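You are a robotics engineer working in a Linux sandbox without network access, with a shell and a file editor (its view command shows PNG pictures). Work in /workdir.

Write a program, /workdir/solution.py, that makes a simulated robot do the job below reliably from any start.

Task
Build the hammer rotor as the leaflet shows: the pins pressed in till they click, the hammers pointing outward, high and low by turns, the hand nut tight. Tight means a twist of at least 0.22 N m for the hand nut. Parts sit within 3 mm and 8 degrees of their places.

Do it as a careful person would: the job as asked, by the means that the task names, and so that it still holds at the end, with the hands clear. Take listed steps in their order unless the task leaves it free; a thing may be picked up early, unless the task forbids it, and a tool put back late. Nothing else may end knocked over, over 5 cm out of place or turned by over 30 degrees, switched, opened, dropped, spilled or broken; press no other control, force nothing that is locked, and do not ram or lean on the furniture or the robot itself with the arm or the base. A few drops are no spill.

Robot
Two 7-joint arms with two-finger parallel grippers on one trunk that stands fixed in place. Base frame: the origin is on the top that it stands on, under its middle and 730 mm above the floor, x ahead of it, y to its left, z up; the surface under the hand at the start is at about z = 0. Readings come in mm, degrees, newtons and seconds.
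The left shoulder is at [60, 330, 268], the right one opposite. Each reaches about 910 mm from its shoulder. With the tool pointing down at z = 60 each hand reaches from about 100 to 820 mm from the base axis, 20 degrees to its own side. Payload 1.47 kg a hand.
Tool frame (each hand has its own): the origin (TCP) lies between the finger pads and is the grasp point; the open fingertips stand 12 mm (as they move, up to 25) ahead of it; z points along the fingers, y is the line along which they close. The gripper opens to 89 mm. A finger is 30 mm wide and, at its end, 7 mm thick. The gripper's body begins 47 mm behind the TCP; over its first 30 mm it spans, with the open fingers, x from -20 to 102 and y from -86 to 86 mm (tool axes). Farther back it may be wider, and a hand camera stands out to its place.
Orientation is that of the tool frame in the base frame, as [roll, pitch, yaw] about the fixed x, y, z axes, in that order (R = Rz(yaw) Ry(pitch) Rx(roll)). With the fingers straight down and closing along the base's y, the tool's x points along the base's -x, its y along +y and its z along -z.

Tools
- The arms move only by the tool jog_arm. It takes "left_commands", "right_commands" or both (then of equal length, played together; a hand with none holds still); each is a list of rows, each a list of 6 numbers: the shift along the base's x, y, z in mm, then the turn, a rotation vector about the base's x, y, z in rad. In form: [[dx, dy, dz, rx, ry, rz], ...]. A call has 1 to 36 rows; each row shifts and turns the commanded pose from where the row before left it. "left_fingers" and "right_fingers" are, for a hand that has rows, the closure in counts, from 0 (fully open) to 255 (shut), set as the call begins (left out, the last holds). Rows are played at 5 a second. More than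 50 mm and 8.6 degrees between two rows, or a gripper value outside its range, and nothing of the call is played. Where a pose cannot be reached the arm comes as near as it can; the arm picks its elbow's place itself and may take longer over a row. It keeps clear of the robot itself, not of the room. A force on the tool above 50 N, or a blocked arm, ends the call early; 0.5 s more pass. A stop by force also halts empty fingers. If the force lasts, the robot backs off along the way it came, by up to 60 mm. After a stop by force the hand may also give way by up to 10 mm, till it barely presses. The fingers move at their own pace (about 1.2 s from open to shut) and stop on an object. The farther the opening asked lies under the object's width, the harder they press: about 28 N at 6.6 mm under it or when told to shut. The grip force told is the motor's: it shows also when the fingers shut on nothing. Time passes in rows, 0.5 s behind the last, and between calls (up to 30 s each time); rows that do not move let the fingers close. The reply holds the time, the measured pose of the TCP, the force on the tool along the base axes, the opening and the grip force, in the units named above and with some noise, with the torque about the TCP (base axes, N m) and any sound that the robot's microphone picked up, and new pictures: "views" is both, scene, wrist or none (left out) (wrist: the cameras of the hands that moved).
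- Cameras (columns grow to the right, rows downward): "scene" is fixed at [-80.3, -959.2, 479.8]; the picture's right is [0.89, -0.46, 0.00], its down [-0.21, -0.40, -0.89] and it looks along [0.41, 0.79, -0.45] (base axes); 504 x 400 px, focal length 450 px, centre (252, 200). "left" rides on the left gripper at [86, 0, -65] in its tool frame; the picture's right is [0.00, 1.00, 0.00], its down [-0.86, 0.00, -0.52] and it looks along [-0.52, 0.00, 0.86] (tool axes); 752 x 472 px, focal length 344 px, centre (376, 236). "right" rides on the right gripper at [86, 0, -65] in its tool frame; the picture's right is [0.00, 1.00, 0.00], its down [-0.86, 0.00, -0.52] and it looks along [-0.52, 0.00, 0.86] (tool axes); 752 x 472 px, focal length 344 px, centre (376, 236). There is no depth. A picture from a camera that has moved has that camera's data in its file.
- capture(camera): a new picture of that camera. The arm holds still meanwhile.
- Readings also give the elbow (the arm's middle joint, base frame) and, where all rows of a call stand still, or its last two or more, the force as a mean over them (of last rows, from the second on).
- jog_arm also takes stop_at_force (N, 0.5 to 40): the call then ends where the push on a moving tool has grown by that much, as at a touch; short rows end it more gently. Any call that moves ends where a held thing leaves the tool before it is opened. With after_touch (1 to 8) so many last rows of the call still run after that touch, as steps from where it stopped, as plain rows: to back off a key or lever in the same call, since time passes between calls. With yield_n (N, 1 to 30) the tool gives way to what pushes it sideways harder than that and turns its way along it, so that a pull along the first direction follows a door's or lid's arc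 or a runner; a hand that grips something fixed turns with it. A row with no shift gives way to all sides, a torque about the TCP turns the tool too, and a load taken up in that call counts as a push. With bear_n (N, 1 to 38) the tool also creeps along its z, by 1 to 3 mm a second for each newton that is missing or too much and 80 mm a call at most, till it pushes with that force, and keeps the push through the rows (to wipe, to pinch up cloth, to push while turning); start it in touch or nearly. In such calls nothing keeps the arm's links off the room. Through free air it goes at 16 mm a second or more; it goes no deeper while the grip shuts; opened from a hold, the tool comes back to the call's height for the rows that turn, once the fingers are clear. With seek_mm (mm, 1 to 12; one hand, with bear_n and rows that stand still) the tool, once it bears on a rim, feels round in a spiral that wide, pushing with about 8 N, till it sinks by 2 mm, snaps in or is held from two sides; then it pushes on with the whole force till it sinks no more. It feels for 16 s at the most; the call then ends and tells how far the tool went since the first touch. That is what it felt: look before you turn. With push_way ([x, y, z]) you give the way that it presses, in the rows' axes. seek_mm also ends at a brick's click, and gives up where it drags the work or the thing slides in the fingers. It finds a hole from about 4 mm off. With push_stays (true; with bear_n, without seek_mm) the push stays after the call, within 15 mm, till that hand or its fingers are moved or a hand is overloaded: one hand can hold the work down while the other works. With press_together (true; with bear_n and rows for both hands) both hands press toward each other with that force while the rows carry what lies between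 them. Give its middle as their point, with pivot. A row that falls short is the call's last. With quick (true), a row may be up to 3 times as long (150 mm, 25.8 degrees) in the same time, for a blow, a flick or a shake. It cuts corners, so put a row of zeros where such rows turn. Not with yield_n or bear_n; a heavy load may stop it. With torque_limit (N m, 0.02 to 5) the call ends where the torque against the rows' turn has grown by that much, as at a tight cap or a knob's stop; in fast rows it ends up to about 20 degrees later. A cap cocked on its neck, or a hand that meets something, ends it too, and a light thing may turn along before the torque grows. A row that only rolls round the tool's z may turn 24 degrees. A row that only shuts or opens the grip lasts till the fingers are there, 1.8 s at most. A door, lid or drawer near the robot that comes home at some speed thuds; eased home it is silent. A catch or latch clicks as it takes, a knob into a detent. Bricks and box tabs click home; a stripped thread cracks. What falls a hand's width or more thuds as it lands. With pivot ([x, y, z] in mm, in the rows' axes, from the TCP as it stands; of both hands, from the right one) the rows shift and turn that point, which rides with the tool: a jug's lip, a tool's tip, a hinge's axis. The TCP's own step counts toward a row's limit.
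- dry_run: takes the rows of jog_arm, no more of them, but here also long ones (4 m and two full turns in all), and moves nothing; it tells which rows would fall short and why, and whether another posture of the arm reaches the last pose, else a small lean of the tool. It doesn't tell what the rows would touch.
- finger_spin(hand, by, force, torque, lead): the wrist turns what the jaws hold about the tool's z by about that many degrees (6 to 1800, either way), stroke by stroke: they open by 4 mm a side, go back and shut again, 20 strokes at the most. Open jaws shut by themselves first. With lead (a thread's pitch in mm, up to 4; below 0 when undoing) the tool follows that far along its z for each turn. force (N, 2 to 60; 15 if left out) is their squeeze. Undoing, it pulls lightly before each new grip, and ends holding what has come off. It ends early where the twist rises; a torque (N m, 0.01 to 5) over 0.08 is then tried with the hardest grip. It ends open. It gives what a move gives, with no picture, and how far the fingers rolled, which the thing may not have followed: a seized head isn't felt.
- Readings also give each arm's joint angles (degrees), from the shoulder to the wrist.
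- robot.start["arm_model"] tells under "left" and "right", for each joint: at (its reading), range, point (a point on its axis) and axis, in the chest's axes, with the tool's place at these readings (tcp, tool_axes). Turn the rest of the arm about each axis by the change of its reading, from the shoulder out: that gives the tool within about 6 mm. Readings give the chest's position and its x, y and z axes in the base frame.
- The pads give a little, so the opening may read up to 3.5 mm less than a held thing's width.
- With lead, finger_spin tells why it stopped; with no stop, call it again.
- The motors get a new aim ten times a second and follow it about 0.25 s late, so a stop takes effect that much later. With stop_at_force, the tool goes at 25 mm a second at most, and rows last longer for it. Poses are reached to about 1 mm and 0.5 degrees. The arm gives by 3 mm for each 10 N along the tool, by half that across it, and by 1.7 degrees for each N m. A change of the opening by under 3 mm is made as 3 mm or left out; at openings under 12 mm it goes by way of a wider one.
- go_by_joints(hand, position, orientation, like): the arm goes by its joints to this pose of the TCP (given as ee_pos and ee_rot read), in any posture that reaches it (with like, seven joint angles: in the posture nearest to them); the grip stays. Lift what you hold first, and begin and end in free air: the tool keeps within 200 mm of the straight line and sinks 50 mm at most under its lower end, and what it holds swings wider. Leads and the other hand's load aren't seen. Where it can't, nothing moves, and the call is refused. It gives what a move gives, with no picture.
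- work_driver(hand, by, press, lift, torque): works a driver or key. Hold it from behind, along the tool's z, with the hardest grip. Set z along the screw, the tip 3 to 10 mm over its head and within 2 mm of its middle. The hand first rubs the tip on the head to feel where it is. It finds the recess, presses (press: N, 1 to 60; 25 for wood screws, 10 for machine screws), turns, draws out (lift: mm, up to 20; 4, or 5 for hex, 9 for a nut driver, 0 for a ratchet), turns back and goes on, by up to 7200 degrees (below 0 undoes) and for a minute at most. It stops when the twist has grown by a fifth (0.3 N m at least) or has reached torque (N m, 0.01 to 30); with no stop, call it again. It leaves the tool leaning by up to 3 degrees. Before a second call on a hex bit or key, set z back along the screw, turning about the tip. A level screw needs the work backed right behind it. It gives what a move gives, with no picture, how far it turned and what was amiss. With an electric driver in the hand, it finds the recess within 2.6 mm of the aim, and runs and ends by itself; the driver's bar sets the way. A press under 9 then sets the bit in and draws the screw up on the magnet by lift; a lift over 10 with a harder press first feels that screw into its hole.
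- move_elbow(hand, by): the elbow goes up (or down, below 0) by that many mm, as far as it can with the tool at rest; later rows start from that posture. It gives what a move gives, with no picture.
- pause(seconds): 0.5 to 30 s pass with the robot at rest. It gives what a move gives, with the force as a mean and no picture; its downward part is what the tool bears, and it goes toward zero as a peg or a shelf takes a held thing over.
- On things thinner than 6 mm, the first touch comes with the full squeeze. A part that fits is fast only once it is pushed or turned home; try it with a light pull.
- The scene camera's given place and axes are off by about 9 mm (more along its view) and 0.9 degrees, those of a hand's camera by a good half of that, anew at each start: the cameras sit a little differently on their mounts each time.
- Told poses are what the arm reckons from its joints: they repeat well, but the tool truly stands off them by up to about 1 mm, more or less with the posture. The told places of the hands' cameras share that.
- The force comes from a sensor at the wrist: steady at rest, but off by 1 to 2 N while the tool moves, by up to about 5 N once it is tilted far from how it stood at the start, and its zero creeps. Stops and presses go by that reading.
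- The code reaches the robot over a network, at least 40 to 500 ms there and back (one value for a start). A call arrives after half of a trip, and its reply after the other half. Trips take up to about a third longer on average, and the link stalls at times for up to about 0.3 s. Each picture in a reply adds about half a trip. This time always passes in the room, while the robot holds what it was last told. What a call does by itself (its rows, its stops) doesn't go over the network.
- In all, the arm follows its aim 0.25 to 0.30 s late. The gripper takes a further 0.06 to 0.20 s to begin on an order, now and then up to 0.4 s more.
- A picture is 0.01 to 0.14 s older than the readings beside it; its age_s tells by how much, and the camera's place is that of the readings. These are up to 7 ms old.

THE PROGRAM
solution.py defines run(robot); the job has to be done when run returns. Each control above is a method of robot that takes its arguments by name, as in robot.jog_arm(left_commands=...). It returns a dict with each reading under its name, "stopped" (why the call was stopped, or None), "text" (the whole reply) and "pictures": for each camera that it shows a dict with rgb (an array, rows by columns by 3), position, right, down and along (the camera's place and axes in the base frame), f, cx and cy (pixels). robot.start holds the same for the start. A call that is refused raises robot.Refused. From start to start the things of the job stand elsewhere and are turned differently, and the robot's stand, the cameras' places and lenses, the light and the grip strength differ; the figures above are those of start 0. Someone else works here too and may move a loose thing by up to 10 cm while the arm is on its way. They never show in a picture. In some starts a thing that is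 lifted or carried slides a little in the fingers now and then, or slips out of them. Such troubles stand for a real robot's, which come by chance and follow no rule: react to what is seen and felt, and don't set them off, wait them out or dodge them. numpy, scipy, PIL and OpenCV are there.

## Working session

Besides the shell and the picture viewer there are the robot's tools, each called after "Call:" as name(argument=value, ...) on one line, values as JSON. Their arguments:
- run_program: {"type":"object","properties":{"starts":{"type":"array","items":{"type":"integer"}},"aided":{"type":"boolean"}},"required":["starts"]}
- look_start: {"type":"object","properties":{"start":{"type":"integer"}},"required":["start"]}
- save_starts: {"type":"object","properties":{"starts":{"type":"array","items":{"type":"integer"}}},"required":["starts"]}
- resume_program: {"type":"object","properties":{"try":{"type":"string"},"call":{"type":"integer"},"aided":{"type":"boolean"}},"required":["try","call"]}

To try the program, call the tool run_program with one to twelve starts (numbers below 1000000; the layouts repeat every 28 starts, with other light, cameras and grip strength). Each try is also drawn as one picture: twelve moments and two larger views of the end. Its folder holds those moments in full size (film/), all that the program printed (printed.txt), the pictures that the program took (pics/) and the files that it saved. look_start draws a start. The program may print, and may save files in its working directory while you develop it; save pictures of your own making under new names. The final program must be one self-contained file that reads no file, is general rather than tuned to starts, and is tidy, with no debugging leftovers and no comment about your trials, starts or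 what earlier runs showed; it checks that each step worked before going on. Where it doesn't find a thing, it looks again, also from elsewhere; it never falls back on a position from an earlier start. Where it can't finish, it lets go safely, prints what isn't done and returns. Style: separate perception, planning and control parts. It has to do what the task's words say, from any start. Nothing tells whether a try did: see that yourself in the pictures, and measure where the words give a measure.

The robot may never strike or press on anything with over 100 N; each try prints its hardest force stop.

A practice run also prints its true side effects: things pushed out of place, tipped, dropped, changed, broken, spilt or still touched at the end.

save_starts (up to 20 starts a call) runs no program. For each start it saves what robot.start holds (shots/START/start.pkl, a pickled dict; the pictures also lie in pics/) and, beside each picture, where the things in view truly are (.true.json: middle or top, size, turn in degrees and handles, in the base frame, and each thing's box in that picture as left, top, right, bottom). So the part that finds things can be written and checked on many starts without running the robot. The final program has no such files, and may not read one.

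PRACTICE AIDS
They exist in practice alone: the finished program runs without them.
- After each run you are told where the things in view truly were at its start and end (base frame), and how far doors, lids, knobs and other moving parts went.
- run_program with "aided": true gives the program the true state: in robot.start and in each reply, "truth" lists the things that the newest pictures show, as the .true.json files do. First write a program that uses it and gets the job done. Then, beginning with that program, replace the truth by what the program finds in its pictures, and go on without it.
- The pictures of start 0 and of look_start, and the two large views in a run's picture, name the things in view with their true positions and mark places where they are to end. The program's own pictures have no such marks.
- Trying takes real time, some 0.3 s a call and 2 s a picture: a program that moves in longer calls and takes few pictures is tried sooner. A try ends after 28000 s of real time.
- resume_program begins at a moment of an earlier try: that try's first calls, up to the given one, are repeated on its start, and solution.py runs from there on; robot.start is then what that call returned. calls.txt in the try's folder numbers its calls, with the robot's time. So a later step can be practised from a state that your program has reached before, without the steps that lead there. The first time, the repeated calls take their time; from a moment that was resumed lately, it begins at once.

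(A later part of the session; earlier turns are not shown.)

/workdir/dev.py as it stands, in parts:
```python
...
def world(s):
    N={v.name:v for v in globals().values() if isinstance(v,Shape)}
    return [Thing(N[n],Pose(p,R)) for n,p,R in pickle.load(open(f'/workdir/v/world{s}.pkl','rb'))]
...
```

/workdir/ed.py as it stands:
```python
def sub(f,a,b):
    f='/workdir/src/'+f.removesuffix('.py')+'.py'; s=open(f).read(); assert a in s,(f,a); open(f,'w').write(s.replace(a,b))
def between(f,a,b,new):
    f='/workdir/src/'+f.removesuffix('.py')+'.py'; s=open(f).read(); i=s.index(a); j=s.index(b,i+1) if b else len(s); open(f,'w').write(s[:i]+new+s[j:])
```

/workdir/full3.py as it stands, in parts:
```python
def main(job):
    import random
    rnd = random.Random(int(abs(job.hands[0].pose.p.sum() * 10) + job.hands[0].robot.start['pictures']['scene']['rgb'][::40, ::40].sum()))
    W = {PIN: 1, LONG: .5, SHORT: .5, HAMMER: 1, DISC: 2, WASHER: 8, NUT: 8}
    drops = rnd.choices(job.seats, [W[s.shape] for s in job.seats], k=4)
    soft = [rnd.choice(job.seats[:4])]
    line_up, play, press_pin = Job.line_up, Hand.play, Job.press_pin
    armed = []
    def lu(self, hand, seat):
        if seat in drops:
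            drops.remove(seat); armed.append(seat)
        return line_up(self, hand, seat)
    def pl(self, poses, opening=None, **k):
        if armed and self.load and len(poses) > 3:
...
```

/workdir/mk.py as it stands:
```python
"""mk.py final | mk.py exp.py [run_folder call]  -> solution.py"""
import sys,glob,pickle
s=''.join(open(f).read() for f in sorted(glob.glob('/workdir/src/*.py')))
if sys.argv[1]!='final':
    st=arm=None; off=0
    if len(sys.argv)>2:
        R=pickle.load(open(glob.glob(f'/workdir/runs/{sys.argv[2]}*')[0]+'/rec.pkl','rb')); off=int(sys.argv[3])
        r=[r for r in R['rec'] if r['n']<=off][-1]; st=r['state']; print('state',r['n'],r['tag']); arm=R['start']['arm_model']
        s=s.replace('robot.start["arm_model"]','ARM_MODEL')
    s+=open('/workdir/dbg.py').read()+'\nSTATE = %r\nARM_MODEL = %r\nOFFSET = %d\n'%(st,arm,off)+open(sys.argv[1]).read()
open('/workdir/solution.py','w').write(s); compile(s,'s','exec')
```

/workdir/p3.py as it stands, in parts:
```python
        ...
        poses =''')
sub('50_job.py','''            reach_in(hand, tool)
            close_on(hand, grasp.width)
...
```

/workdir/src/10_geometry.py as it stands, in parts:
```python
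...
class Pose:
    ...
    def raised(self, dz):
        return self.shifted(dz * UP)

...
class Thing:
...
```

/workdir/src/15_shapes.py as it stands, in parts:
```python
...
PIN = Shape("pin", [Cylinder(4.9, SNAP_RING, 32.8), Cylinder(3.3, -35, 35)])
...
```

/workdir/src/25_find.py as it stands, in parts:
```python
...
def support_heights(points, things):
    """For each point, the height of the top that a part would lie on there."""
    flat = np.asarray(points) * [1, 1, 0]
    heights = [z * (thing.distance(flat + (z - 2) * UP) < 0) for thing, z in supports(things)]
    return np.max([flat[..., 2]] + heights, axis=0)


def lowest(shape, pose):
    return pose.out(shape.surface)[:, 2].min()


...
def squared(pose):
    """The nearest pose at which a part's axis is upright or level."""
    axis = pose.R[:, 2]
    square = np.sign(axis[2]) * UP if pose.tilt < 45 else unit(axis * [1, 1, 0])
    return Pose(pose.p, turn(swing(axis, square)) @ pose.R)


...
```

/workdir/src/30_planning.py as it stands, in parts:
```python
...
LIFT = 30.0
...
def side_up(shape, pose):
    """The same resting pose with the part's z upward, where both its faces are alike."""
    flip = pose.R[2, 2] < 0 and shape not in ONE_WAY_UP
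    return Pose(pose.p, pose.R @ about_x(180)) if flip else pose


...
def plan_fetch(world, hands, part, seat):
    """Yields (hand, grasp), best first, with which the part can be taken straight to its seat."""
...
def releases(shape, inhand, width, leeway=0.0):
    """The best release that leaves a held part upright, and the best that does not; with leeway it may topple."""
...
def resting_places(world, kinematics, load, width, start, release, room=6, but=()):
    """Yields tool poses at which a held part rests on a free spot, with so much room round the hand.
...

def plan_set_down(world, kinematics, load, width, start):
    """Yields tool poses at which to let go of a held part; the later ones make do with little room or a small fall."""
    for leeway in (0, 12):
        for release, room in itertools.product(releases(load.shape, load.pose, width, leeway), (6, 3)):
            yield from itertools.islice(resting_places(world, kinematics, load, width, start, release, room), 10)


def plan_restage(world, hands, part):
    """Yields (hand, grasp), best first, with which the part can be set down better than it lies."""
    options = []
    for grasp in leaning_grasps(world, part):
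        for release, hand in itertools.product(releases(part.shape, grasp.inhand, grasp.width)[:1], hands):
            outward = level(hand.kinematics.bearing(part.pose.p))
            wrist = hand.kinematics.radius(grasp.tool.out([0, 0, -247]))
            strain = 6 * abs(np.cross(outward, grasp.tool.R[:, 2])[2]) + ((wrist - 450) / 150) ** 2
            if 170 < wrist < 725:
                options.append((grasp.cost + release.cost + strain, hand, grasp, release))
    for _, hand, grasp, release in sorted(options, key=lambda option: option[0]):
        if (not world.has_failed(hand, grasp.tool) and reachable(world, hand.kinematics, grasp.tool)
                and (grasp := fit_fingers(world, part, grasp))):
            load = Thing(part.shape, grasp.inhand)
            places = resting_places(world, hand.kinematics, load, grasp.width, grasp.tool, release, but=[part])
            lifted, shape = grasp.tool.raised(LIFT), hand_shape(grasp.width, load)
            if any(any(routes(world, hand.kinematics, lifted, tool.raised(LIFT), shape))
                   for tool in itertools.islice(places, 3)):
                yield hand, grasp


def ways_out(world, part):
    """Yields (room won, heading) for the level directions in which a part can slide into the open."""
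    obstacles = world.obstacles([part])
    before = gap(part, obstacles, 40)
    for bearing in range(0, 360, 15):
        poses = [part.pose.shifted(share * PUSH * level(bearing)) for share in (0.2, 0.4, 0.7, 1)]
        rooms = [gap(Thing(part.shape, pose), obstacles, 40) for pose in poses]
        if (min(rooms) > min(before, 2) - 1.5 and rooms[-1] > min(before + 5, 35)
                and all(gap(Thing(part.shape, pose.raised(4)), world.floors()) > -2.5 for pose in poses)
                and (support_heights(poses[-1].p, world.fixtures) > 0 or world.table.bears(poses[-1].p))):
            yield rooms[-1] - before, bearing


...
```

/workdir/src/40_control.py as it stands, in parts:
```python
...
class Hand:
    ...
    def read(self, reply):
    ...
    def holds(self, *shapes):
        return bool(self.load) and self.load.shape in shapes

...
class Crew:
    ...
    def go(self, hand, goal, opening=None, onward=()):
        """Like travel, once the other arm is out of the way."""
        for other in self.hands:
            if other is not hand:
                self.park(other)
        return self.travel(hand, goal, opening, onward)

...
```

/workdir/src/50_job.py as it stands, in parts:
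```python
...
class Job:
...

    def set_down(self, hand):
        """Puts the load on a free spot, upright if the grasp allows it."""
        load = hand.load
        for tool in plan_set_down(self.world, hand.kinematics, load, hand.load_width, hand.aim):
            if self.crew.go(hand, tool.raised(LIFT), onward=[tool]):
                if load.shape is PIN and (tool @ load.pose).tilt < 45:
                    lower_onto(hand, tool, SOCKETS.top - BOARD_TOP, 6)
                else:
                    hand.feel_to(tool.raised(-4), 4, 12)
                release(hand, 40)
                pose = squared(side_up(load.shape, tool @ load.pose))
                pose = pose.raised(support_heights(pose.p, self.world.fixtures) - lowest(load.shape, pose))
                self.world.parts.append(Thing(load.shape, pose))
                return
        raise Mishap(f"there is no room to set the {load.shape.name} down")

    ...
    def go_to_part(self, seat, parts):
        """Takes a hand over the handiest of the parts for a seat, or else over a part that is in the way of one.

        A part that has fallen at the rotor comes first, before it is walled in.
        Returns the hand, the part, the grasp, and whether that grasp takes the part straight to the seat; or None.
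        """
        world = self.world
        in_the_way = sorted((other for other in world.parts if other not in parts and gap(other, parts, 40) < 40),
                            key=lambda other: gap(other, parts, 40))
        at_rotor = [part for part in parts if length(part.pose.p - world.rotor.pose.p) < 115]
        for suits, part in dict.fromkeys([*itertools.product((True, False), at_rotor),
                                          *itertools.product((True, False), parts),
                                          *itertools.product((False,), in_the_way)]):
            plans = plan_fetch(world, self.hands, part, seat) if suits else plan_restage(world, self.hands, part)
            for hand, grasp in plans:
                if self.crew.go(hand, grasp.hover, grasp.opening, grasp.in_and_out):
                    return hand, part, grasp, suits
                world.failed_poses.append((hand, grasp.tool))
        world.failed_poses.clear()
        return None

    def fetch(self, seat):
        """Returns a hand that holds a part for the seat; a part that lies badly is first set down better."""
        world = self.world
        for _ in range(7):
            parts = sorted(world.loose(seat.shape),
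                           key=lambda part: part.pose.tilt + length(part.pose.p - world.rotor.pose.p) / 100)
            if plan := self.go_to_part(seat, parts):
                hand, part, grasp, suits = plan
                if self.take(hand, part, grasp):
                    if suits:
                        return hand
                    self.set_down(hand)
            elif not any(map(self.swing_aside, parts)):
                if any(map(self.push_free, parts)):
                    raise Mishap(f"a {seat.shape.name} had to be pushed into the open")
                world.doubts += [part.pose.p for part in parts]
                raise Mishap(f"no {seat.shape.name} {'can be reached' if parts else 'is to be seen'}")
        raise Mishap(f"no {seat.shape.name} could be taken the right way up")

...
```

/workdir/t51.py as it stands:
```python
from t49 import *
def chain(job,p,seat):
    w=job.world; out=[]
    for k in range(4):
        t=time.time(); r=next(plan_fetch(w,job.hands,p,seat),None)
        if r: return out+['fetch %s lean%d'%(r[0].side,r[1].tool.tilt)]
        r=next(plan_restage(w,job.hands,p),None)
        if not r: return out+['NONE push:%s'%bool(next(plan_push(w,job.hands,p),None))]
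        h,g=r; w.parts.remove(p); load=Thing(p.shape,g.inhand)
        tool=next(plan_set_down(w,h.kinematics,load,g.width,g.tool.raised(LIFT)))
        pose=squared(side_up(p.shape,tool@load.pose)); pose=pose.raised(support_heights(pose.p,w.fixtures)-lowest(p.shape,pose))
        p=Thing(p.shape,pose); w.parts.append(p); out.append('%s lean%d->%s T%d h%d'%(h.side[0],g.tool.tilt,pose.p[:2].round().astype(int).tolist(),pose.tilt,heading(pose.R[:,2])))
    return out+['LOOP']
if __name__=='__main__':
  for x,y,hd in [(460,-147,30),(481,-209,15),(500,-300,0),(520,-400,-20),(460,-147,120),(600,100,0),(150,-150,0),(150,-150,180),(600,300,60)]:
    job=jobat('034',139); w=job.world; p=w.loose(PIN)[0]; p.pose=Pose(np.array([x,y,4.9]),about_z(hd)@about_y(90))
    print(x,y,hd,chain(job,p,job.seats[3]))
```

```bash
cd /workdir; PYTHONPATH=. python3 - <<'E'
from ed import *
s=open('src/30_planning.py').read()
a=s.index('def plan_set_down('); b=s.index('def plan_restage(')
s=s[:a]+s[b:]
s=s.replace('''def ways_out(world, part):''','''def come_to_rest(world, load, tool):
    """The part as it will lie once it is let go at that tool pose."""
    pose = squared(side_up(load.shape, tool @ load.pose))
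    return Thing(load.shape, pose.raised(support_heights(pose.p, world.fixtures) - lowest(load.shape, pose)))


def plan_set_down(world, hands, hand, seat=None):
    """Yields tool poses at which a hand may let go of its load; the later ones have little room or a small fall.

    A part for a seat that cannot be stood up at once is best laid so that the next grasp can right it.
    """
    def can_be_righted(tool):
        part = come_to_rest(world, load, tool)
        return any(plan_fetch(world, hands, part, seat)) or any(plan_restage(world, hands, part, must_stand=True))

    load, width = hand.load, hand.load_width
    for leeway in (0, 12):
        for release, room in itertools.product(releases(load.shape, load.pose, width, leeway), (6, 3)):
            places, trials = itertools.tee(resting_places(world, hand.kinematics, load, width, hand.aim, release, room))
            if seat and not release.stands:
                yield from itertools.islice(filter(can_be_righted, itertools.islice(trials, 0, None, 3)), 4)
            yield from itertools.islice(places, 10)


def ways_out(world, part):''')
s=s.replace('def plan_restage(world, hands, part):','def plan_restage(world, hands, part, must_stand=False):')
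s=s.replace('if 170 < wrist < 725:','if 170 < wrist < 725 and (release.stands or not must_stand):')
open('src/30_planning.py','w').write(s)
between('50_job.py','    def set_down(self, hand):','                if load.shape is PIN and (tool','''    def set_down(self, hand, seat=None):
        """Puts the load on a free spot, upright if the grasp allows it, from where it can go on to the seat."""
        load = hand.load
        for tool in plan_set_down(self.world, self.hands, hand, seat):
            if self.crew.go(hand, tool.raised(LIFT), onward=[tool]):
''')
sub('50_job.py','''                pose = squared(side_up(load.shape, tool @ load.pose))
                pose = pose.raised(support_heights(pose.p, self.world.fixtures) - lowest(load.shape, pose))
                self.world.parts.append(Thing(load.shape, pose))
''','''                self.world.parts.append(come_to_rest(self.world, load, tool))
''')
sub('50_job.py','''                        return hand
                    self.set_down(hand)''','''                        return hand
                    self.set_down(hand, seat if part in parts else None)''')
sub('50_job.py','''            self.set_down(hand)
        views = self.lookout.look_round''','''            self.set_down(hand, seat if hand.holds(seat.shape) else None)
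        views = self.lookout.look_round''')
E
sed -n '/def set_down/,/def push_free/p' src/50_job.py; grep -n "set_down" dbg.py; sed -i 's/tool=next(plan_set_down(w,h.kinematics,load,g.width,g.tool.raised(LIFT)))/h.load,h.load_width,h.aim=load,g.width,g.tool.raised(LIFT); tool=next(plan_set_down(w,job.hands,h,seat)); h.load=None/; s/heading(pose.R\[:,2\])))$/heading(pose.R[:,2]))+" %.0fs"%(time.time()-t))/' t51.py
(timeout 570 python3 t52.py 1 032_start30{0,1,2,3,4,5} > v/o1.txt 2>&1 &) ; timeout 570 python3 t52.py 2 032_start3{06,07,08,09,10,11} > v/o2.txt 2>&1; while pgrep -f t52.py >/dev/null; do sleep 2; done; cut -c1-200 v/o1.txt v/o2.txt | grep -v "^\[(("; grep -c LOOP v/o?.txt
```

```text
    def set_down(self, hand, seat=None):
        """Puts the load on a free spot, upright if the grasp allows it, from where it can go on to the seat."""
        load = hand.load
        for tool in plan_set_down(self.world, self.hands, hand, seat):
            if self.crew.go(hand, tool.raised(LIFT), onward=[tool]):
                if load.shape is PIN and (tool @ load.pose).tilt < 45:
                    lower_onto(hand, tool, SOCKETS.top - BOARD_TOP, 6)
                else:
                    hand.feel_to(tool.raised(-4), 4, 12)
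                release(hand, 40)
                self.world.parts.append(come_to_rest(self.world, load, tool))
                return
        raise Mishap(f"there is no room to set the {load.shape.name} down")

    def push_free(self, part):
96:spy('set_down', lambda r, j, h: mark(j, 'set down'), Job)
032_start301 pin [421. 580.  -0.] 90 h-9 ['NONE push:True']
032_start301 long spacer [472. 312.  -0.] 90 h102 ['l lean14->[340, 450] T90 h104 13s', 'r lean54->[240, 190] T0 h-81 13s', 'fetch left lean0']
032_start301 long spacer [456. 279.   0.] 90 h-15 ['l lean0->[340, 410] T90 h14 2s', 'l lean35->[340, 470] T0 h-83 1s', 'fetch left lean0']
032_start301 hand nut [514.  67.  -0.] 180 h-118 ['l lean54->[300, 30] T90 h135 2s', 'r lean25->[300, 30] T0 h-27 1s', 'fetch left lean0']
032_start302 hand nut [ 375. -271.   -0.] 180 h144 ['l lean54->[280, -170] T90 h165 3s', 'l lean24->[280, -150] T0 h153 1s', 'fetch right lean0']
032_start303 hand nut [ 405. -263.   -0.] 180 h-37 ['l lean54->[200, -210] T89 h165 3s', 'l lean19->[200, -190] T0 h-4 1s', 'fetch left lean0']
032_start304 long spacer [379. -35.   0.] 90 h157 ['r lean0->[360, 90] T90 h165 1s', 'l lean35->[360, 110] T0 h129 1s', 'fetch left lean0']
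032_start304 washer [ 280. -101.    0.] 0 h0 ['NONE push:True']
032_start304 hand nut [ 379. -200.   -0.] 180 h120 ['r lean50->[380, -410] T89 h165 4s', 'l lean40->[200, -210] T0 h-152 1s', 'fetch left lean0']
032_start305 long spacer [349. 173.  -0.] 90 h95 ['l lean0->[400, 170] T90 h165 6s', 'l lean35->[400, 170] T0 h114 1s', 'fetch left lean0']
032_start305 long spacer [130.  76.  -0.] 90 h-10 ['r lean0->[220, 10] T90 h-30 2s', 'l lean35->[260, 10] T0 h56 1s', 'fetch right lean0']
032_start305 hand nut [567.  84.   0.] 180 h146 ['l lean50->[260, 10] T90 h150 4s', 'r lean19->[260, 10] T0 h-172 1s', 'fetch left lean0']
032_start306 hand nut [ 378. -272.   -0.] 180 h-158 ['l lean54->[220, -190] T90 h150 3s', 'l lean19->[200, -170] T0 h176 0s', 'fetch left lean0']
032_start307 pin [ 327. -165.    0.] 90 h-65 ['l lean4->[200, -170] T90 h105 1s', 'r lean34->[462, 232] T0 h-148 1s', 'fetch left lean0']
032_start307 hand nut [ 530. -261.   -0.] 180 h88 ['r lean54->[440, -370] T89 h150 8s', 'l lean25->[200, -130] T0 h99 1s', 'fetch right lean0']
032_start308 long spacer [ 430. -111.   -0.] 90 h130 ['r lean4->[480, -30] T90 h135 1s', 'r lean35->[480, -30] T0 h150 1s', 'fetch right lean0']
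032_start308 hand nut [ 467. -457.    0.] 180 h46 ['r lean54->[440, -450] T90 h135 8s', 'l lean45->[200, -110] T0 h-91 1s', 'fetch right lean0']
032_start310 long spacer [491. -39.  -0.] 90 h-55 ['r lean4->[520, -30] T90 h-59 6s', 'r lean34->[520, -30] T0 h1 3s', 'fetch right lean0']
032_start310 hand nut [ 400. -446.   -0.] 180 h-165 ['l lean54->[200, -210] T90 h165 3s', 'l lean19->[200, -190] T0 h-75 1s', 'fetch left lean0']
032_start311 hand nut [ 425. -274.    0.] 180 h47 ['l lean54->[200, -190] T90 h150 3s', 'l lean24->[200, -190] T0 h149 1s', 'fetch left lean0']
032_start311 hand nut [ 517. -380.    0.] 180 h-14 ['r lean54->[560, -390] T90 h119 6s', 'r lean19->[560, -390] T0 h143 0s', 'fetch right lean0']
v/o1.txt:0
v/o2.txt:0
```

```bash
cd /workdir; sed -i "s/spy('set_down', lambda r, j, h: /spy('set_down', lambda r, j, h, *a: /" dbg.py; sed -i 's/W = {PIN: 1, LONG: .5, SHORT: .5, HAMMER: 1, DISC: 2, WASHER: 8, NUT: 8}/W = {PIN: 3, LONG: 1, SHORT: 1, HAMMER: 1, DISC: 1.5, WASHER: 3, NUT: 3}/; s/soft = \[rnd.choice(job.seats\[:4\])\]/soft = []/' full3.py; python3 mk.py final; python3 lint.py; python3 mk.py full3.py; cp -r src src_bak9
```

```text
undefined set()
unused []
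long [] blank3 0 lines 2606
```

Call:
run_program(starts=[324,325,326,327,328,329,330,331,332,333,334,335], aided=true)

```text
start 324: the program ran to its end; ended at 2004 s after 1011 calls; force stops 0; side effects: none; picture: runs/035_start324/film.png
truly, at the start (base frame, mm): rotor hub middle [350.0, -272.0, 53.0], turned -104.0 degrees; mill hammer middle [237.0, -489.0, 19.0], turned 0.0 degrees; long spacer middle [346.0, -67.0, 23.0], turned -84.0 degrees; long spacer middle [351.0, 168.0, 23.0], turned -66.0 degrees; mill hammer middle [237.0, -545.0, 19.0], turned -3.0 degrees; short spacer middle [299.0, 101.0, 13.0], turned -115.0 degrees; mill hammer middle [237.0, -601.0, 19.0], turned -2.0 degrees; long spacer middle [541.0, 151.0, 10.0], turned 87.0 degrees; long spacer middle [505.0, 24.0, 23.0], turned 48.0 degrees; mill hammer middle [237.0, -657.0, 19.0], turned 2.0 degrees; short spacer middle [264.0, -83.0, 10.0], turned -8.0 degrees; rotor disc middle [362.0, -534.0, 20.0], turned 58.0 degrees; rotor washer middle [347.0, -643.0, 17.0], turned -90.0 degrees; hammer pin middle [450.0, 134.0, 43.0], turned -90.0 degrees; hammer pin middle [450.0, 78.0, 43.0], turned -90.0 degrees; hammer pin middle [450.0, 22.0, 43.0], turned -90.0 degrees
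truly, at the end (base frame, mm): rotor hub middle [350.0, -272.0, 53.0], turned -104.0 degrees; short spacer middle [391.0, -281.0, 23.0], turned -171.0 degrees; mill hammer middle [292.0, -257.0, 32.0], turned -15.0 degrees; long spacer middle [359.0, -231.0, 33.0], turned -68.0 degrees; long spacer middle [340.0, -312.0, 33.0], turned 151.0 degrees; mill hammer middle [408.0, -285.0, 32.0], turned -13.0 degrees; short spacer middle [310.0, -261.0, 23.0], turned 88.0 degrees; short spacer middle [360.0, -230.0, 61.0], turned -101.0 degrees; mill hammer middle [364.0, -212.0, 52.0], turned 77.0 degrees; long spacer middle [391.0, -281.0, 51.0], turned 87.0 degrees; long spacer middle [309.0, -262.0, 51.0], turned 114.0 degrees; mill hammer middle [335.0, -330.0, 52.0], turned 75.0 degrees; short spacer middle [340.0, -312.0, 61.0], turned -142.0 degrees; rotor disc middle [350.0, -271.0, 79.0], turned 77.0 degrees; rotor washer middle [350.0, -271.0, 93.0], turned -13.0 degrees; hammer pin middle [391.0, -281.0, 41.0], turned -132.0 degrees
pin 1: injected
lower spacer 3: injected
upper spacer 3: injected
rotor disc: injected
rotor disc: the rotor disc did not come up in the fingers
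rotor disc: the hand cannot bring it to its seat
The hand nut withstood 0.36 N m.
built

start 325: the program ran to its end; ended at 3612 s after 1841 calls; force stops 0; side effects: none; picture: runs/035_start325/film.png
truly, at the start (base frame, mm): rotor hub middle [419.0, -51.0, 53.0], turned -7.0 degrees; short spacer middle [206.0, 153.0, 13.0], turned 100.0 degrees; mill hammer middle [260.0, -233.0, 19.0], turned -2.0 degrees; long spacer middle [448.0, 123.0, 23.0], turned 47.0 degrees; long spacer middle [361.0, 203.0, 23.0], turned 65.0 degrees; mill hammer middle [258.0, -289.0, 19.0], turned -5.0 degrees; short spacer middle [259.0, 192.0, 13.0], turned -60.0 degrees; short spacer middle [208.0, 207.0, 13.0], turned -166.0 degrees; mill hammer middle [256.0, -345.0, 19.0], turned -4.0 degrees; long spacer middle [364.0, 338.0, 23.0], turned -25.0 degrees; long spacer middle [472.0, 191.0, 23.0], turned -14.0 degrees; mill hammer middle [254.0, -401.0, 19.0], turned 0.0 degrees; short spacer middle [210.0, 281.0, 13.0], turned 168.0 degrees; rotor disc middle [434.0, -220.0, 20.0], turned -29.0 degrees; rotor washer middle [364.0, -391.0, 17.0], turned -92.0 degrees; hammer pin middle [415.0, 305.0, 43.0], turned -90.0 degrees
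truly, at the end (base frame, mm): rotor hub middle [418.0, -50.0, 53.0], turned -9.0 degrees; short spacer middle [459.0, -57.0, 23.0], turned 120.0 degrees; mill hammer middle [359.0, -41.0, 32.0], turned -10.0 degrees; long spacer middle [377.0, -43.0, 51.0], turned -89.0 degrees; mill hammer middle [477.0, -60.0, 32.0], turned -9.0 degrees; short spacer middle [377.0, -44.0, 23.0], turned 169.0 degrees; mill hammer middle [427.0, 9.0, 52.0], turned 82.0 degrees; long spacer middle [460.0, -57.0, 51.0], turned 109.0 degrees; mill hammer middle [409.0, -110.0, 52.0], turned -99.0 degrees; short spacer middle [412.0, -92.0, 61.0], turned -11.0 degrees; rotor disc middle [418.0, -50.0, 79.0], turned -9.0 degrees; rotor washer middle [419.0, -50.0, 93.0], turned -127.0 degrees; hand nut middle [418.0, -50.0, 103.0], turned 79.0 degrees
pin 1: injected
pin 3: injected
pin 4: no pin is to be seen
pin 4: no pin is to be seen
pin 4: no pin is to be seen
pin 4: no pin is to be seen
pin 4: no pin is to be seen
pin 4: no pin is to be seen
pin 4: the fingers closed to 0 mm instead of 10 mm
upper spacer 4: the left arm did not arrive: stopped in row 1 (left hand): the held thing left the tool; the commanded pose is now the measured one
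upper spacer 4: the left arm did not arrive: stopped in row 16 (left hand): the held thing left the tool; the commanded pose is now the measured one
upper spacer 1: the fingers closed to 0 mm instead of 20 mm
washer: injected
hand nut: injected
The hand nut withstood 0.38 N m.
built

start 326: the program ran to its end; ended at 3615 s after 2046 calls; force stops 0; side effects: none; picture: runs/035_start326/film.png
truly, at the start (base frame, mm): rotor hub middle [448.0, -25.0, 53.0], turned 123.0 degrees; short spacer middle [307.0, 125.0, 10.0], turned -178.0 degrees; long spacer middle [494.0, 105.0, 10.0], turned -180.0 degrees; long spacer middle [345.0, 205.0, 23.0], turned -24.0 degrees; short spacer middle [287.0, 434.0, 5.0], turned 95.0 degrees; short spacer middle [209.0, 319.0, 10.0], turned 23.0 degrees; long spacer middle [426.0, 111.0, 10.0], turned 2.0 degrees; long spacer middle [494.0, 320.0, 23.0], turned -61.0 degrees; short spacer middle [225.0, 161.0, 13.0], turned -54.0 degrees; rotor disc middle [440.0, -250.0, 20.0], turned -108.0 degrees; rotor washer middle [366.0, -421.0, 17.0], turned -89.0 degrees; hammer pin middle [450.0, 334.0, 43.0], turned -90.0 degrees; hammer pin middle [450.0, 278.0, 43.0], turned -90.0 degrees; hammer pin middle [450.0, 222.0, 43.0], turned -90.0 degrees; hammer pin middle [450.0, 166.0, 43.0], turned -90.0 degrees; hand nut middle [495.0, -428.0, 16.0], turned -70.0 degrees
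truly, at the end (base frame, mm): rotor hub middle [448.0, -24.0, 53.0], turned 123.0 degrees; mill hammer middle [416.0, 25.0, 32.0], turned 124.0 degrees; long spacer middle [425.0, 10.0, 52.0], turned -70.0 degrees; long spacer middle [484.0, -1.0, 33.0], turned 23.0 degrees; mill hammer middle [481.0, -74.0, 32.0], turned -57.0 degrees; short spacer middle [471.0, -59.0, 23.0], turned 35.0 degrees; short spacer middle [413.0, -48.0, 61.0], turned 178.0 degrees; mill hammer middle [499.0, 9.0, 52.0], turned 32.0 degrees; long spacer middle [472.0, -59.0, 51.0], turned 64.0 degrees; long spacer middle [413.0, -48.0, 33.0], turned 162.0 degrees; mill hammer middle [398.0, -57.0, 52.0], turned 34.0 degrees; rotor disc middle [449.0, -24.0, 79.0], turned -56.0 degrees; rotor washer middle [448.0, -24.0, 93.0], turned -79.0 degrees
pin 2: injected
pin 4: the right arm did not arrive: stopped in row 5 (right hand): the held thing left the tool; the commanded pose is now the measured one
hammer 3: the fingers closed to 0 mm instead of 22 mm
hammer 3: injected
upper spacer 4: injected
upper spacer 1: the left arm did not arrive: stopped in row 10 (left hand): the held thing left the tool; the commanded pose is now the measured one
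upper spacer 3: injected
washer: the washer did not come up in the fingers
washer: it does not go onto its seat
hand nut: the right arm did not arrive: stopped in row 6 (right hand): the held thing left the tool; the commanded pose is now the measured one
hand nut: no hand nut is to be seen
hand nut: no hand nut is to be seen
hand nut: no hand nut is to be seen
hand nut: no hand nut is to be seen
hand nut: no hand nut is to be seen
hand nut: no hand nut is to be seen
hand nut: no hand nut is to be seen
Gave up at: hand nut ['hand nut is not on the rotor', 'the hand nut is not tight']

start 327: the program ran to its end; ended at 2049 s after 1149 calls; force stops 0; side effects: none; picture: runs/035_start327/film.png
truly, at the start (base frame, mm): rotor hub middle [410.0, -100.0, 53.0], turned -107.0 degrees; short spacer middle [253.0, 327.0, 13.0], turned -86.0 degrees; mill hammer middle [230.0, -272.0, 19.0], turned 1.0 degrees; long spacer middle [460.0, 104.0, 10.0], turned 2.0 degrees; long spacer middle [489.0, 216.0, 10.0], turned -85.0 degrees; mill hammer middle [232.0, -328.0, 19.0], turned -2.0 degrees; short spacer middle [172.0, 284.0, 13.0], turned 62.0 degrees; short spacer middle [55.0, 170.0, 5.0], turned -67.0 degrees; mill hammer middle [233.0, -384.0, 19.0], turned 0.0 degrees; long spacer middle [451.0, 397.0, 10.0], turned 2.0 degrees; long spacer middle [438.0, 288.0, 23.0], turned 168.0 degrees; mill hammer middle [234.0, -440.0, 19.0], turned 3.0 degrees; short spacer middle [113.0, 205.0, 5.0], turned 126.0 degrees; rotor disc middle [407.0, -265.0, 20.0], turned 35.0 degrees; rotor washer middle [344.0, -423.0, 17.0], turned -89.0 degrees; hammer pin middle [400.0, 334.0, 43.0], turned -90.0 degrees
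truly, at the end (base frame, mm): rotor hub middle [409.0, -101.0, 53.0], turned -112.0 degrees; short spacer middle [370.0, -85.0, 23.0], turned -12.0 degrees; mill hammer middle [354.0, -79.0, 32.0], turned 159.0 degrees; long spacer middle [394.0, -140.0, 33.0], turned -127.0 degrees; long spacer middle [370.0, -85.0, 51.0], turned 42.0 degrees; mill hammer middle [465.0, -122.0, 32.0], turned 160.0 degrees; short spacer middle [394.0, -140.0, 61.0], turned -114.0 degrees; mill hammer middle [430.0, -44.0, 52.0], turned 71.0 degrees; long spacer middle [449.0, -116.0, 51.0], turned 65.0 degrees; long spacer middle [425.0, -61.0, 33.0], turned -145.0 degrees; mill hammer middle [387.0, -157.0, 52.0], turned -112.0 degrees; short spacer middle [448.0, -116.0, 23.0], turned 177.0 degrees; rotor disc middle [410.0, -100.0, 79.0], turned -21.0 degrees; rotor washer middle [409.0, -100.0, 93.0], turned -78.0 degrees; hammer pin middle [370.0, -85.0, 41.0], turned 73.0 degrees; hammer pin middle [425.0, -61.0, 41.0], turned -25.0 degrees
pin 1: injected
pin 1: injected
hammer 4: injected
upper spacer 2: injected
washer: the washer did not come up in the fingers
hand nut: the right arm did not arrive: stopped in row 11 (right hand): the held thing left the tool; the commanded pose is now the measured one
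The hand nut withstood 0.31 N m.
built

start 328: the program ran to its end; ended at 1853 s after 991 calls; force stops 0; side effects: none; picture: runs/035_start328/film.png
truly, at the start (base frame, mm): rotor hub middle [360.0, -93.0, 53.0], turned -102.0 degrees; mill hammer middle [233.0, -301.0, 19.0], turned 5.0 degrees; long spacer middle [545.0, 92.0, 10.0], turned -96.0 degrees; long spacer middle [381.0, 163.0, 23.0], turned 83.0 degrees; mill hammer middle [238.0, -356.0, 19.0], turned 2.0 degrees; short spacer middle [96.0, 180.0, 5.0], turned -155.0 degrees; short spacer middle [224.0, 235.0, 13.0], turned 124.0 degrees; mill hammer middle [243.0, -412.0, 19.0], turned 4.0 degrees; long spacer middle [507.0, 247.0, 23.0], turned -179.0 degrees; long spacer middle [382.0, 259.0, 23.0], turned -79.0 degrees; mill hammer middle [248.0, -468.0, 19.0], turned 7.0 degrees; short spacer middle [173.0, 75.0, 5.0], turned -128.0 degrees; rotor disc middle [414.0, -276.0, 20.0], turned -64.0 degrees; rotor washer middle [357.0, -444.0, 17.0], turned -85.0 degrees; hammer pin middle [450.0, 284.0, 43.0], turned -90.0 degrees; hammer pin middle [450.0, 228.0, 43.0], turned -90.0 degrees
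truly, at the end (base frame, mm): rotor hub middle [360.0, -93.0, 53.0], turned -102.0 degrees; mill hammer middle [372.0, -34.0, 32.0], turned 80.0 degrees; long spacer middle [352.0, -133.0, 52.0], turned -160.0 degrees; long spacer middle [402.0, -101.0, 33.0], turned 90.0 degrees; mill hammer middle [347.0, -151.0, 32.0], turned -104.0 degrees; mill hammer middle [420.0, -104.0, 52.0], turned -7.0 degrees; long spacer middle [370.0, -51.0, 51.0], turned -103.0 degrees; long spacer middle [320.0, -83.0, 33.0], turned 118.0 degrees; mill hammer middle [302.0, -79.0, 52.0], turned -14.0 degrees; rotor disc middle [361.0, -92.0, 79.0], turned -12.0 degrees; rotor washer middle [361.0, -93.0, 93.0], turned -9.0 degrees; hammer pin middle [352.0, -133.0, 41.0], turned -159.0 degrees; hammer pin middle [402.0, -101.0, 41.0], turned -172.0 degrees; hammer pin middle [319.0, -84.0, 41.0], turned 105.0 degrees; hammer pin middle [369.0, -51.0, 41.0], turned -17.0 degrees; hand nut middle [360.0, -93.0, 103.0], turned 143.0 degrees
pin 3: the left arm did not arrive: stopped in row 8 (left hand): the held thing left the tool; the commanded pose is now the measured one
upper spacer 2: injected
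upper spacer 1: injected
washer: injected
hand nut: injected
The hand nut withstood 0.33 N m.
built

start 329: the program ran to its end; ended at 3343 s after 1693 calls; force stops 0; side effects: none; picture: runs/035_start329/film.png
truly, at the start (base frame, mm): rotor hub middle [438.0, 174.0, 53.0], turned 99.0 degrees; short spacer middle [234.0, 446.0, 13.0], turned -106.0 degrees; mill hammer middle [279.0, -85.0, 19.0], turned 4.0 degrees; long spacer middle [396.0, 334.0, 23.0], turned -60.0 degrees; long spacer middle [329.0, 343.0, 23.0], turned -61.0 degrees; mill hammer middle [283.0, -141.0, 19.0], turned 1.0 degrees; short spacer middle [219.0, 380.0, 13.0], turned -11.0 degrees; short spacer middle [233.0, 341.0, 13.0], turned 126.0 degrees; mill hammer middle [287.0, -197.0, 19.0], turned 2.0 degrees; long spacer middle [495.0, 377.0, 23.0], turned 124.0 degrees; long spacer middle [315.0, 561.0, 23.0], turned -8.0 degrees; mill hammer middle [291.0, -253.0, 19.0], turned 6.0 degrees; short spacer middle [272.0, 520.0, 13.0], turned 54.0 degrees; rotor disc middle [454.0, -27.0, 19.0], turned -132.0 degrees; rotor washer middle [400.0, -231.0, 17.0], turned -86.0 degrees; hammer pin middle [450.0, 534.0, 43.0], turned -90.0 degrees
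truly, at the end (base frame, mm): rotor hub middle [438.0, 174.0, 53.0], turned 99.0 degrees; long spacer middle [480.0, 180.0, 33.0], turned -60.0 degrees; long spacer middle [397.0, 167.0, 33.0], turned 141.0 degrees; mill hammer middle [448.0, 115.0, 32.0], turned -78.0 degrees; mill hammer middle [379.0, 164.0, 52.0], turned 9.0 degrees; long spacer middle [444.0, 132.0, 52.0], turned -72.0 degrees; mill hammer middle [498.0, 182.0, 52.0], turned 7.0 degrees; rotor disc middle [438.0, 174.0, 79.0], turned -82.0 degrees; rotor washer middle [463.0, 15.0, 17.0], turned -68.0 degrees; hand nut middle [520.0, -261.0, 16.0], turned -180.0 degrees; sample jar middle [82.0, -810.0, 165.0], turned 179.0 degrees; sample jar middle [100.0, -897.0, 165.0], turned -157.0 degrees; spacer board middle [365.0, 450.0, 12.0], turned -90.0 degrees; sample jar middle [214.0, -975.0, 165.0], turned -170.0 degrees
hammer 1: injected
hammer 1: injected
upper spacer 4: injected
upper spacer 1: the fingers closed to 0 mm instead of 20 mm
rotor disc: the left arm did not arrive: stopped in row 4 (left hand): the held thing left the tool; the commanded pose is now the measured one
washer: injected
washer: no washer is to be seen
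washer: no washer is to be seen
washer: no washer is to be seen
washer: no washer is to be seen
washer: no washer is to be seen
washer: no washer is to be seen
washer: no washer is to be seen
Gave up at: washer ['washer is not on the rotor', 'hand nut is not on the rotor', 'the hand nut is not tight']

start 330: the program ran to its end; ended at 2365 s after 1076 calls; force stops 0; side effects: none; picture: runs/035_start330/film.png
truly, at the start (base frame, mm): rotor hub middle [452.0, -28.0, 53.0], turned -120.0 degrees; short spacer middle [245.0, 343.0, 13.0], turned 117.0 degrees; mill hammer middle [232.0, -293.0, 19.0], turned 3.0 degrees; long spacer middle [309.0, 398.0, 10.0], turned 6.0 degrees; long spacer middle [414.0, 152.0, 23.0], turned -72.0 degrees; mill hammer middle [235.0, -349.0, 19.0], turned 0.0 degrees; short spacer middle [203.0, 153.0, 10.0], turned 81.0 degrees; short spacer middle [277.0, 284.0, 13.0], turned -130.0 degrees; mill hammer middle [237.0, -405.0, 19.0], turned 1.0 degrees; long spacer middle [408.0, 346.0, 23.0], turned -145.0 degrees; long spacer middle [365.0, 265.0, 23.0], turned 131.0 degrees; short spacer middle [190.0, 219.0, 5.0], turned 25.0 degrees; rotor disc middle [381.0, -238.0, 19.0], turned 58.0 degrees; rotor washer middle [349.0, -441.0, 17.0], turned -87.0 degrees; hammer pin middle [450.0, 334.0, 43.0], turned -90.0 degrees; hammer pin middle [450.0, 278.0, 43.0], turned -90.0 degrees
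truly, at the end (base frame, mm): rotor hub middle [452.0, -28.0, 53.0], turned -120.0 degrees; short spacer middle [488.0, -49.0, 23.0], turned 26.0 degrees; mill hammer middle [401.0, 3.0, 32.0], turned -29.0 degrees; long spacer middle [489.0, -49.0, 51.0], turned -160.0 degrees; long spacer middle [474.0, 9.0, 33.0], turned -50.0 degrees; mill hammer middle [504.0, -58.0, 32.0], turned -31.0 degrees; short spacer middle [432.0, -64.0, 61.0], turned -88.0 degrees; short spacer middle [417.0, -6.0, 23.0], turned -157.0 degrees; mill hammer middle [483.0, 25.0, 52.0], turned 61.0 degrees; long spacer middle [416.0, -6.0, 51.0], turned 27.0 degrees; long spacer middle [431.0, -64.0, 33.0], turned -65.0 degrees; mill hammer middle [423.0, -80.0, 52.0], turned 61.0 degrees; short spacer middle [474.0, 9.0, 61.0], turned 162.0 degrees; rotor disc middle [453.0, -27.0, 79.0], turned 60.0 degrees; rotor washer middle [452.0, -27.0, 93.0], turned -35.0 degrees; hammer pin middle [431.0, -64.0, 41.0], turned 148.0 degrees
pin 1: injected
pin 4: injected
pin 4: it is not to be seen on its seat
lower spacer 3: the left arm did not arrive: stopped in row 11 (left hand): the held thing left the tool; the commanded pose is now the measured one
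hammer 2: injected
upper spacer 1: the fingers closed to 0 mm instead of 20 mm
The hand nut withstood 0.41 N m.
built

start 331: the program ran to its end; ended at 1477 s after 803 calls; force stops 0; side effects: none; picture: runs/035_start331/film.png
truly, at the start (base frame, mm): rotor hub middle [392.0, -87.0, 53.0], turned -131.0 degrees; short spacer middle [236.0, 273.0, 13.0], turned 95.0 degrees; mill hammer middle [233.0, -418.0, 19.0], turned 16.0 degrees; long spacer middle [316.0, 222.0, 23.0], turned 135.0 degrees; long spacer middle [320.0, 178.0, 23.0], turned -175.0 degrees; mill hammer middle [248.0, -471.0, 19.0], turned 13.0 degrees; short spacer middle [267.0, 34.0, 10.0], turned -10.0 degrees; short spacer middle [253.0, 208.0, 13.0], turned -7.0 degrees; mill hammer middle [264.0, -525.0, 19.0], turned 15.0 degrees; long spacer middle [395.0, 224.0, 23.0], turned 78.0 degrees; long spacer middle [468.0, 108.0, 23.0], turned -14.0 degrees; mill hammer middle [280.0, -579.0, 19.0], turned 18.0 degrees; short spacer middle [219.0, 110.0, 13.0], turned -121.0 degrees; rotor disc middle [397.0, -324.0, 19.0], turned -47.0 degrees; rotor washer middle [382.0, -534.0, 17.0], turned -74.0 degrees; hammer pin middle [454.0, 227.0, 43.0], turned -98.0 degrees
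truly, at the end (base frame, mm): rotor hub middle [392.0, -86.0, 53.0], turned -137.0 degrees; mill hammer middle [352.0, -42.0, 32.0], turned 133.0 degrees; long spacer middle [364.0, -55.0, 52.0], turned 77.0 degrees; long spacer middle [420.0, -117.0, 51.0], turned -152.0 degrees; mill hammer middle [433.0, -129.0, 32.0], turned -46.0 degrees; short spacer middle [361.0, -115.0, 61.0], turned 137.0 degrees; short spacer middle [420.0, -116.0, 23.0], turned -111.0 degrees; mill hammer middle [437.0, -46.0, 52.0], turned 42.0 degrees; long spacer middle [361.0, -114.0, 33.0], turned -15.0 degrees; long spacer middle [423.0, -58.0, 33.0], turned 22.0 degrees; mill hammer middle [348.0, -127.0, 52.0], turned 42.0 degrees; rotor disc middle [393.0, -86.0, 79.0], turned -48.0 degrees; rotor washer middle [393.0, -86.0, 93.0], turned -26.0 degrees; hammer pin middle [361.0, -115.0, 41.0], turned 160.0 degrees; hammer pin middle [364.0, -55.0, 41.0], turned 70.0 degrees; hammer pin middle [423.0, -58.0, 42.0], turned -45.0 degrees
pin 1: injected
pin 2: injected
lower spacer 3: injected
washer: injected
The hand nut withstood 0.43 N m.
built

start 332: the program ran to its end; ended at 1789 s after 949 calls; force stops 0; side effects: none; picture: runs/035_start332/film.png
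truly, at the start (base frame, mm): rotor hub middle [355.0, -109.0, 53.0], turned -63.0 degrees; short spacer middle [163.0, 237.0, 5.0], turned 46.0 degrees; mill hammer middle [255.0, -376.0, 19.0], turned 0.0 degrees; long spacer middle [434.0, -1.0, 10.0], turned -177.0 degrees; long spacer middle [542.0, 264.0, 10.0], turned -82.0 degrees; mill hammer middle [256.0, -432.0, 19.0], turned -3.0 degrees; short spacer middle [174.0, 28.0, 5.0], turned -123.0 degrees; short spacer middle [284.0, 172.0, 13.0], turned -7.0 degrees; mill hammer middle [256.0, -488.0, 19.0], turned -1.0 degrees; long spacer middle [322.0, 192.0, 23.0], turned 80.0 degrees; long spacer middle [532.0, 43.0, 10.0], turned 84.0 degrees; mill hammer middle [256.0, -544.0, 19.0], turned 2.0 degrees; short spacer middle [278.0, 87.0, 13.0], turned -173.0 degrees; rotor disc middle [400.0, -414.0, 20.0], turned -90.0 degrees; rotor washer middle [366.0, -529.0, 17.0], turned -90.0 degrees; hammer pin middle [450.0, 234.0, 43.0], turned -90.0 degrees
truly, at the end (base frame, mm): rotor hub middle [356.0, -109.0, 53.0], turned -63.0 degrees; short spacer middle [318.0, -128.0, 61.0], turned 169.0 degrees; mill hammer middle [329.0, -56.0, 32.0], turned 117.0 degrees; long spacer middle [319.0, -128.0, 33.0], turned 156.0 degrees; long spacer middle [375.0, -146.0, 51.0], turned 26.0 degrees; mill hammer middle [383.0, -162.0, 32.0], turned 119.0 degrees; short spacer middle [393.0, -90.0, 61.0], turned 63.0 degrees; mill hammer middle [410.0, -82.0, 52.0], turned 26.0 degrees; long spacer middle [393.0, -90.0, 33.0], turned 83.0 degrees; long spacer middle [337.0, -72.0, 51.0], turned 47.0 degrees; mill hammer middle [302.0, -137.0, 52.0], turned 28.0 degrees; rotor disc middle [357.0, -109.0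, 79.0], turned -63.0 degrees; rotor washer middle [356.0, -109.0, 93.0], turned -37.0 degrees; hammer pin middle [375.0, -146.0, 41.0], turned -135.0 degrees; hammer pin middle [318.0, -128.0, 42.0], turned 150.0 degrees; hammer pin middle [337.0, -72.0, 41.0], turned 27.0 degrees
hammer 3: injected
hammer 3: the fingers closed to 0 mm instead of 22 mm
upper spacer 2: injected
upper spacer 2: injected
upper spacer 3: injected
The hand nut withstood 0.33 N m.
built

start 333: the program ran to its end; ended at 2543 s after 1167 calls; force stops 0; side effects: none; picture: runs/035_start333/film.png
truly, at the start (base frame, mm): rotor hub middle [482.0, 26.0, 53.0], turned 177.0 degrees; short spacer middle [189.0, -283.0, 5.0], turned -112.0 degrees; mill hammer middle [690.0, -110.0, 19.0], turned 90.0 degrees; long spacer middle [311.0, -1.0, 23.0], turned 35.0 degrees; long spacer middle [180.0, 153.0, 23.0], turned 151.0 degrees; mill hammer middle [746.0, -110.0, 19.0], turned 87.0 degrees; short spacer middle [252.0, -102.0, 13.0], turned 52.0 degrees; short spacer middle [296.0, -103.0, 13.0], turned 179.0 degrees; mill hammer middle [802.0, -109.0, 19.0], turned 89.0 degrees; long spacer middle [113.0, 188.0, 10.0], turned -175.0 degrees; mill hammer middle [858.0, -109.0, 19.0], turned 92.0 degrees; short spacer middle [108.0, -113.0, 10.0], turned 66.0 degrees; rotor disc middle [679.0, 5.0, 20.0], turned 5.0 degrees; rotor washer middle [843.0, 1.0, 17.0], turned 0.0 degrees; hammer pin middle [241.0, 111.0, 43.0], turned 5.0 degrees; hammer pin middle [297.0, 117.0, 43.0], turned 5.0 degrees
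truly, at the end (base frame, mm): rotor hub middle [482.0, 26.0, 53.0], turned 177.0 degrees; short spacer middle [524.0, 23.0, 23.0], turned -101.0 degrees; mill hammer middle [423.0, 29.0, 32.0], turned -4.0 degrees; long spacer middle [485.0, 68.0, 33.0], turned 40.0 degrees; long spacer middle [480.0, -16.0, 33.0], turned -2.0 degrees; mill hammer middle [542.0, 22.0, 32.0], turned 175.0 degrees; short spacer middle [441.0, 28.0, 23.0], turned -44.0 degrees; short spacer middle [479.0, -17.0, 61.0], turned -152.0 degrees; mill hammer middle [485.0, 86.0, 52.0], turned -90.0 degrees; long spacer middle [440.0, 28.0, 51.0], turned 12.0 degrees; long spacer middle [524.0, 23.0, 51.0], turned 174.0 degrees; mill hammer middle [479.0, -35.0, 52.0], turned 87.0 degrees; rotor disc middle [482.0, 25.0, 79.0], turned -4.0 degrees; rotor washer middle [483.0, 25.0, 93.0], turned -9.0 degrees; hammer pin middle [440.0, 28.0, 41.0], turned -109.0 degrees; hand nut middle [482.0, 26.0, 103.0], turned 90.0 degrees
pin 1: injected
lower spacer 2: injected
lower spacer 1: the fingers closed to 0 mm instead of 20 mm
hammer 2: injected
washer: no washer is to be seen
hand nut: injected
The hand nut withstood 0.36 N m.
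built

start 334: the program ran to its end; ended at 2280 s after 1140 calls; force stops 0; side effects: none; picture: runs/035_start334/film.png
truly, at the start (base frame, mm): rotor hub middle [399.0, -85.0, 53.0], turned -169.0 degrees; short spacer middle [122.0, 92.0, 5.0], turned 62.0 degrees; mill hammer middle [283.0, -373.0, 19.0], turned -1.0 degrees; long spacer middle [361.0, 277.0, 10.0], turned 173.0 degrees; long spacer middle [323.0, 228.0, 23.0], turned 26.0 degrees; mill hammer middle [282.0, -429.0, 19.0], turned -4.0 degrees; short spacer middle [226.0, 228.0, 13.0], turned -11.0 degrees; short spacer middle [181.0, 63.0, 5.0], turned 60.0 degrees; mill hammer middle [281.0, -485.0, 19.0], turned -3.0 degrees; long spacer middle [430.0, 96.0, 23.0], turned -46.0 degrees; long spacer middle [513.0, 250.0, 23.0], turned -10.0 degrees; mill hammer middle [279.0, -541.0, 19.0], turned 1.0 degrees; short spacer middle [281.0, 120.0, 13.0], turned 174.0 degrees; rotor disc middle [455.0, -388.0, 20.0], turned 147.0 degrees; rotor washer middle [390.0, -529.0, 17.0], turned -91.0 degrees; hammer pin middle [456.0, 220.0, 43.0], turned -87.0 degrees
truly, at the end (base frame, mm): rotor hub middle [399.0, -85.0, 53.0], turned -170.0 degrees; mill hammer middle [389.0, -26.0, 32.0], turned -80.0 degrees; long spacer middle [407.0, -126.0, 51.0], turned 75.0 degrees; long spacer middle [358.0, -92.0, 33.0], turned -102.0 degrees; mill hammer middle [410.0, -143.0, 32.0], turned 102.0 degrees; mill hammer middle [459.0, -74.0, 52.0], turned -168.0 degrees; long spacer middle [441.0, -78.0, 33.0], turned -68.0 degrees; long spacer middle [392.0, -43.0, 51.0], turned 68.0 degrees; mill hammer middle [340.0, -94.0, 52.0], turned 7.0 degrees; rotor disc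 middle [400.0, -84.0, 79.0], turned -170.0 degrees; rotor washer middle [399.0, -85.0, 93.0], turned -38.0 degrees; hammer pin middle [358.0, -92.0, 41.0], turned -102.0 degrees; hammer pin middle [392.0, -43.0, 41.0], turned -5.0 degrees; hammer pin middle [407.0, -126.0, 41.0], turned 56.0 degrees; hammer pin middle [441.0, -78.0, 41.0], turned -112.0 degrees; hand nut middle [399.0, -85.0, 103.0], turned -78.0 degrees
pin 2: injected
pin 3: the left arm did not arrive: stopped in row 8 (left hand): the held thing left the tool; the commanded pose is now the measured one
pin 3: injected
hammer 4: the fingers closed to 0 mm instead of 22 mm
hammer 1: the right arm did not arrive: stopped in row 4 (right hand): the held thing left the tool; the commanded pose is now the measured one
hammer 3: the right arm did not arrive: stopped in row 7 (right hand): the held thing left the tool; the commanded pose is now the measured one
hand nut: injected
hand nut: the left arm did not arrive: stopped in row 5 (left hand): the held thing left the tool; the commanded pose is now the measured one
The hand nut withstood 0.33 N m.
built

start 335: the program ran to its end; ended at 1903 s after 991 calls; force stops 0; side effects: none; picture: runs/035_start335/film.png
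truly, at the start (base frame, mm): rotor hub middle [385.0, -144.0, 53.0], turned -49.0 degrees; short spacer middle [71.0, 141.0, 5.0], turned -3.0 degrees; mill hammer middle [285.0, -321.0, 19.0], turned 0.0 degrees; long spacer middle [353.0, 315.0, 23.0], turned -49.0 degrees; long spacer middle [340.0, 260.0, 23.0], turned 103.0 degrees; mill hammer middle [285.0, -377.0, 19.0], turned -3.0 degrees; short spacer middle [190.0, 108.0, 5.0], turned -129.0 degrees; short spacer middle [205.0, 266.0, 5.0], turned -106.0 degrees; mill hammer middle [285.0, -433.0, 19.0], turned -2.0 degrees; long spacer middle [421.0, 176.0, 23.0], turned 103.0 degrees; long spacer middle [385.0, 271.0, 23.0], turned -50.0 degrees; mill hammer middle [284.0, -489.0, 19.0], turned 2.0 degrees; rotor disc middle [430.0, -361.0, 20.0], turned -90.0 degrees; rotor washer middle [394.0, -476.0, 17.0], turned -90.0 degrees; hammer pin middle [462.0, 288.0, 43.0], turned -90.0 degrees; hammer pin middle [462.0, 232.0, 43.0], turned -90.0 degrees
truly, at the end (base frame, mm): rotor hub middle [386.0, -143.0, 53.0], turned -54.0 degrees; short spacer middle [410.0, -177.0, 23.0], turned -129.0 degrees; mill hammer middle [351.0, -94.0, 32.0], turned -55.0 degrees; long spacer middle [361.0, -109.0, 51.0], turned -133.0 degrees; long spacer middle [420.0, -118.0, 33.0], turned 124.0 degrees; mill hammer middle [420.0, -192.0, 32.0], turned -57.0 degrees; short spacer middle [352.0, -168.0, 61.0], turned 163.0 degrees; mill hammer middle [435.0, -108.0, 52.0], turned 36.0 degrees; long spacer middle [410.0, -177.0, 51.0], turned -138.0 degrees; long spacer middle [352.0, -167.0, 33.0], turned -170.0 degrees; mill hammer middle [337.0, -178.0, 52.0], turned 35.0 degrees; rotor disc middle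 [386.0, -143.0, 79.0], turned -54.0 degrees; rotor washer middle [386.0, -143.0, 93.0], turned 80.0 degrees; hammer pin middle [410.0, -177.0, 41.0], turned -138.0 degrees; hammer pin middle [352.0, -168.0, 41.0], turned 155.0 degrees; hammer pin middle [361.0, -109.0, 41.0], turned 95.0 degrees
lower spacer 4: the hand cannot bring it to its seat
lower spacer 1: injected
upper spacer 1: injected
rotor disc: injected
rotor disc: the right arm did not arrive: stopped in row 1 (right hand): the held thing left the tool; the commanded pose is now the measured one
washer: injected
The hand nut withstood 0.35 N m.
built
```

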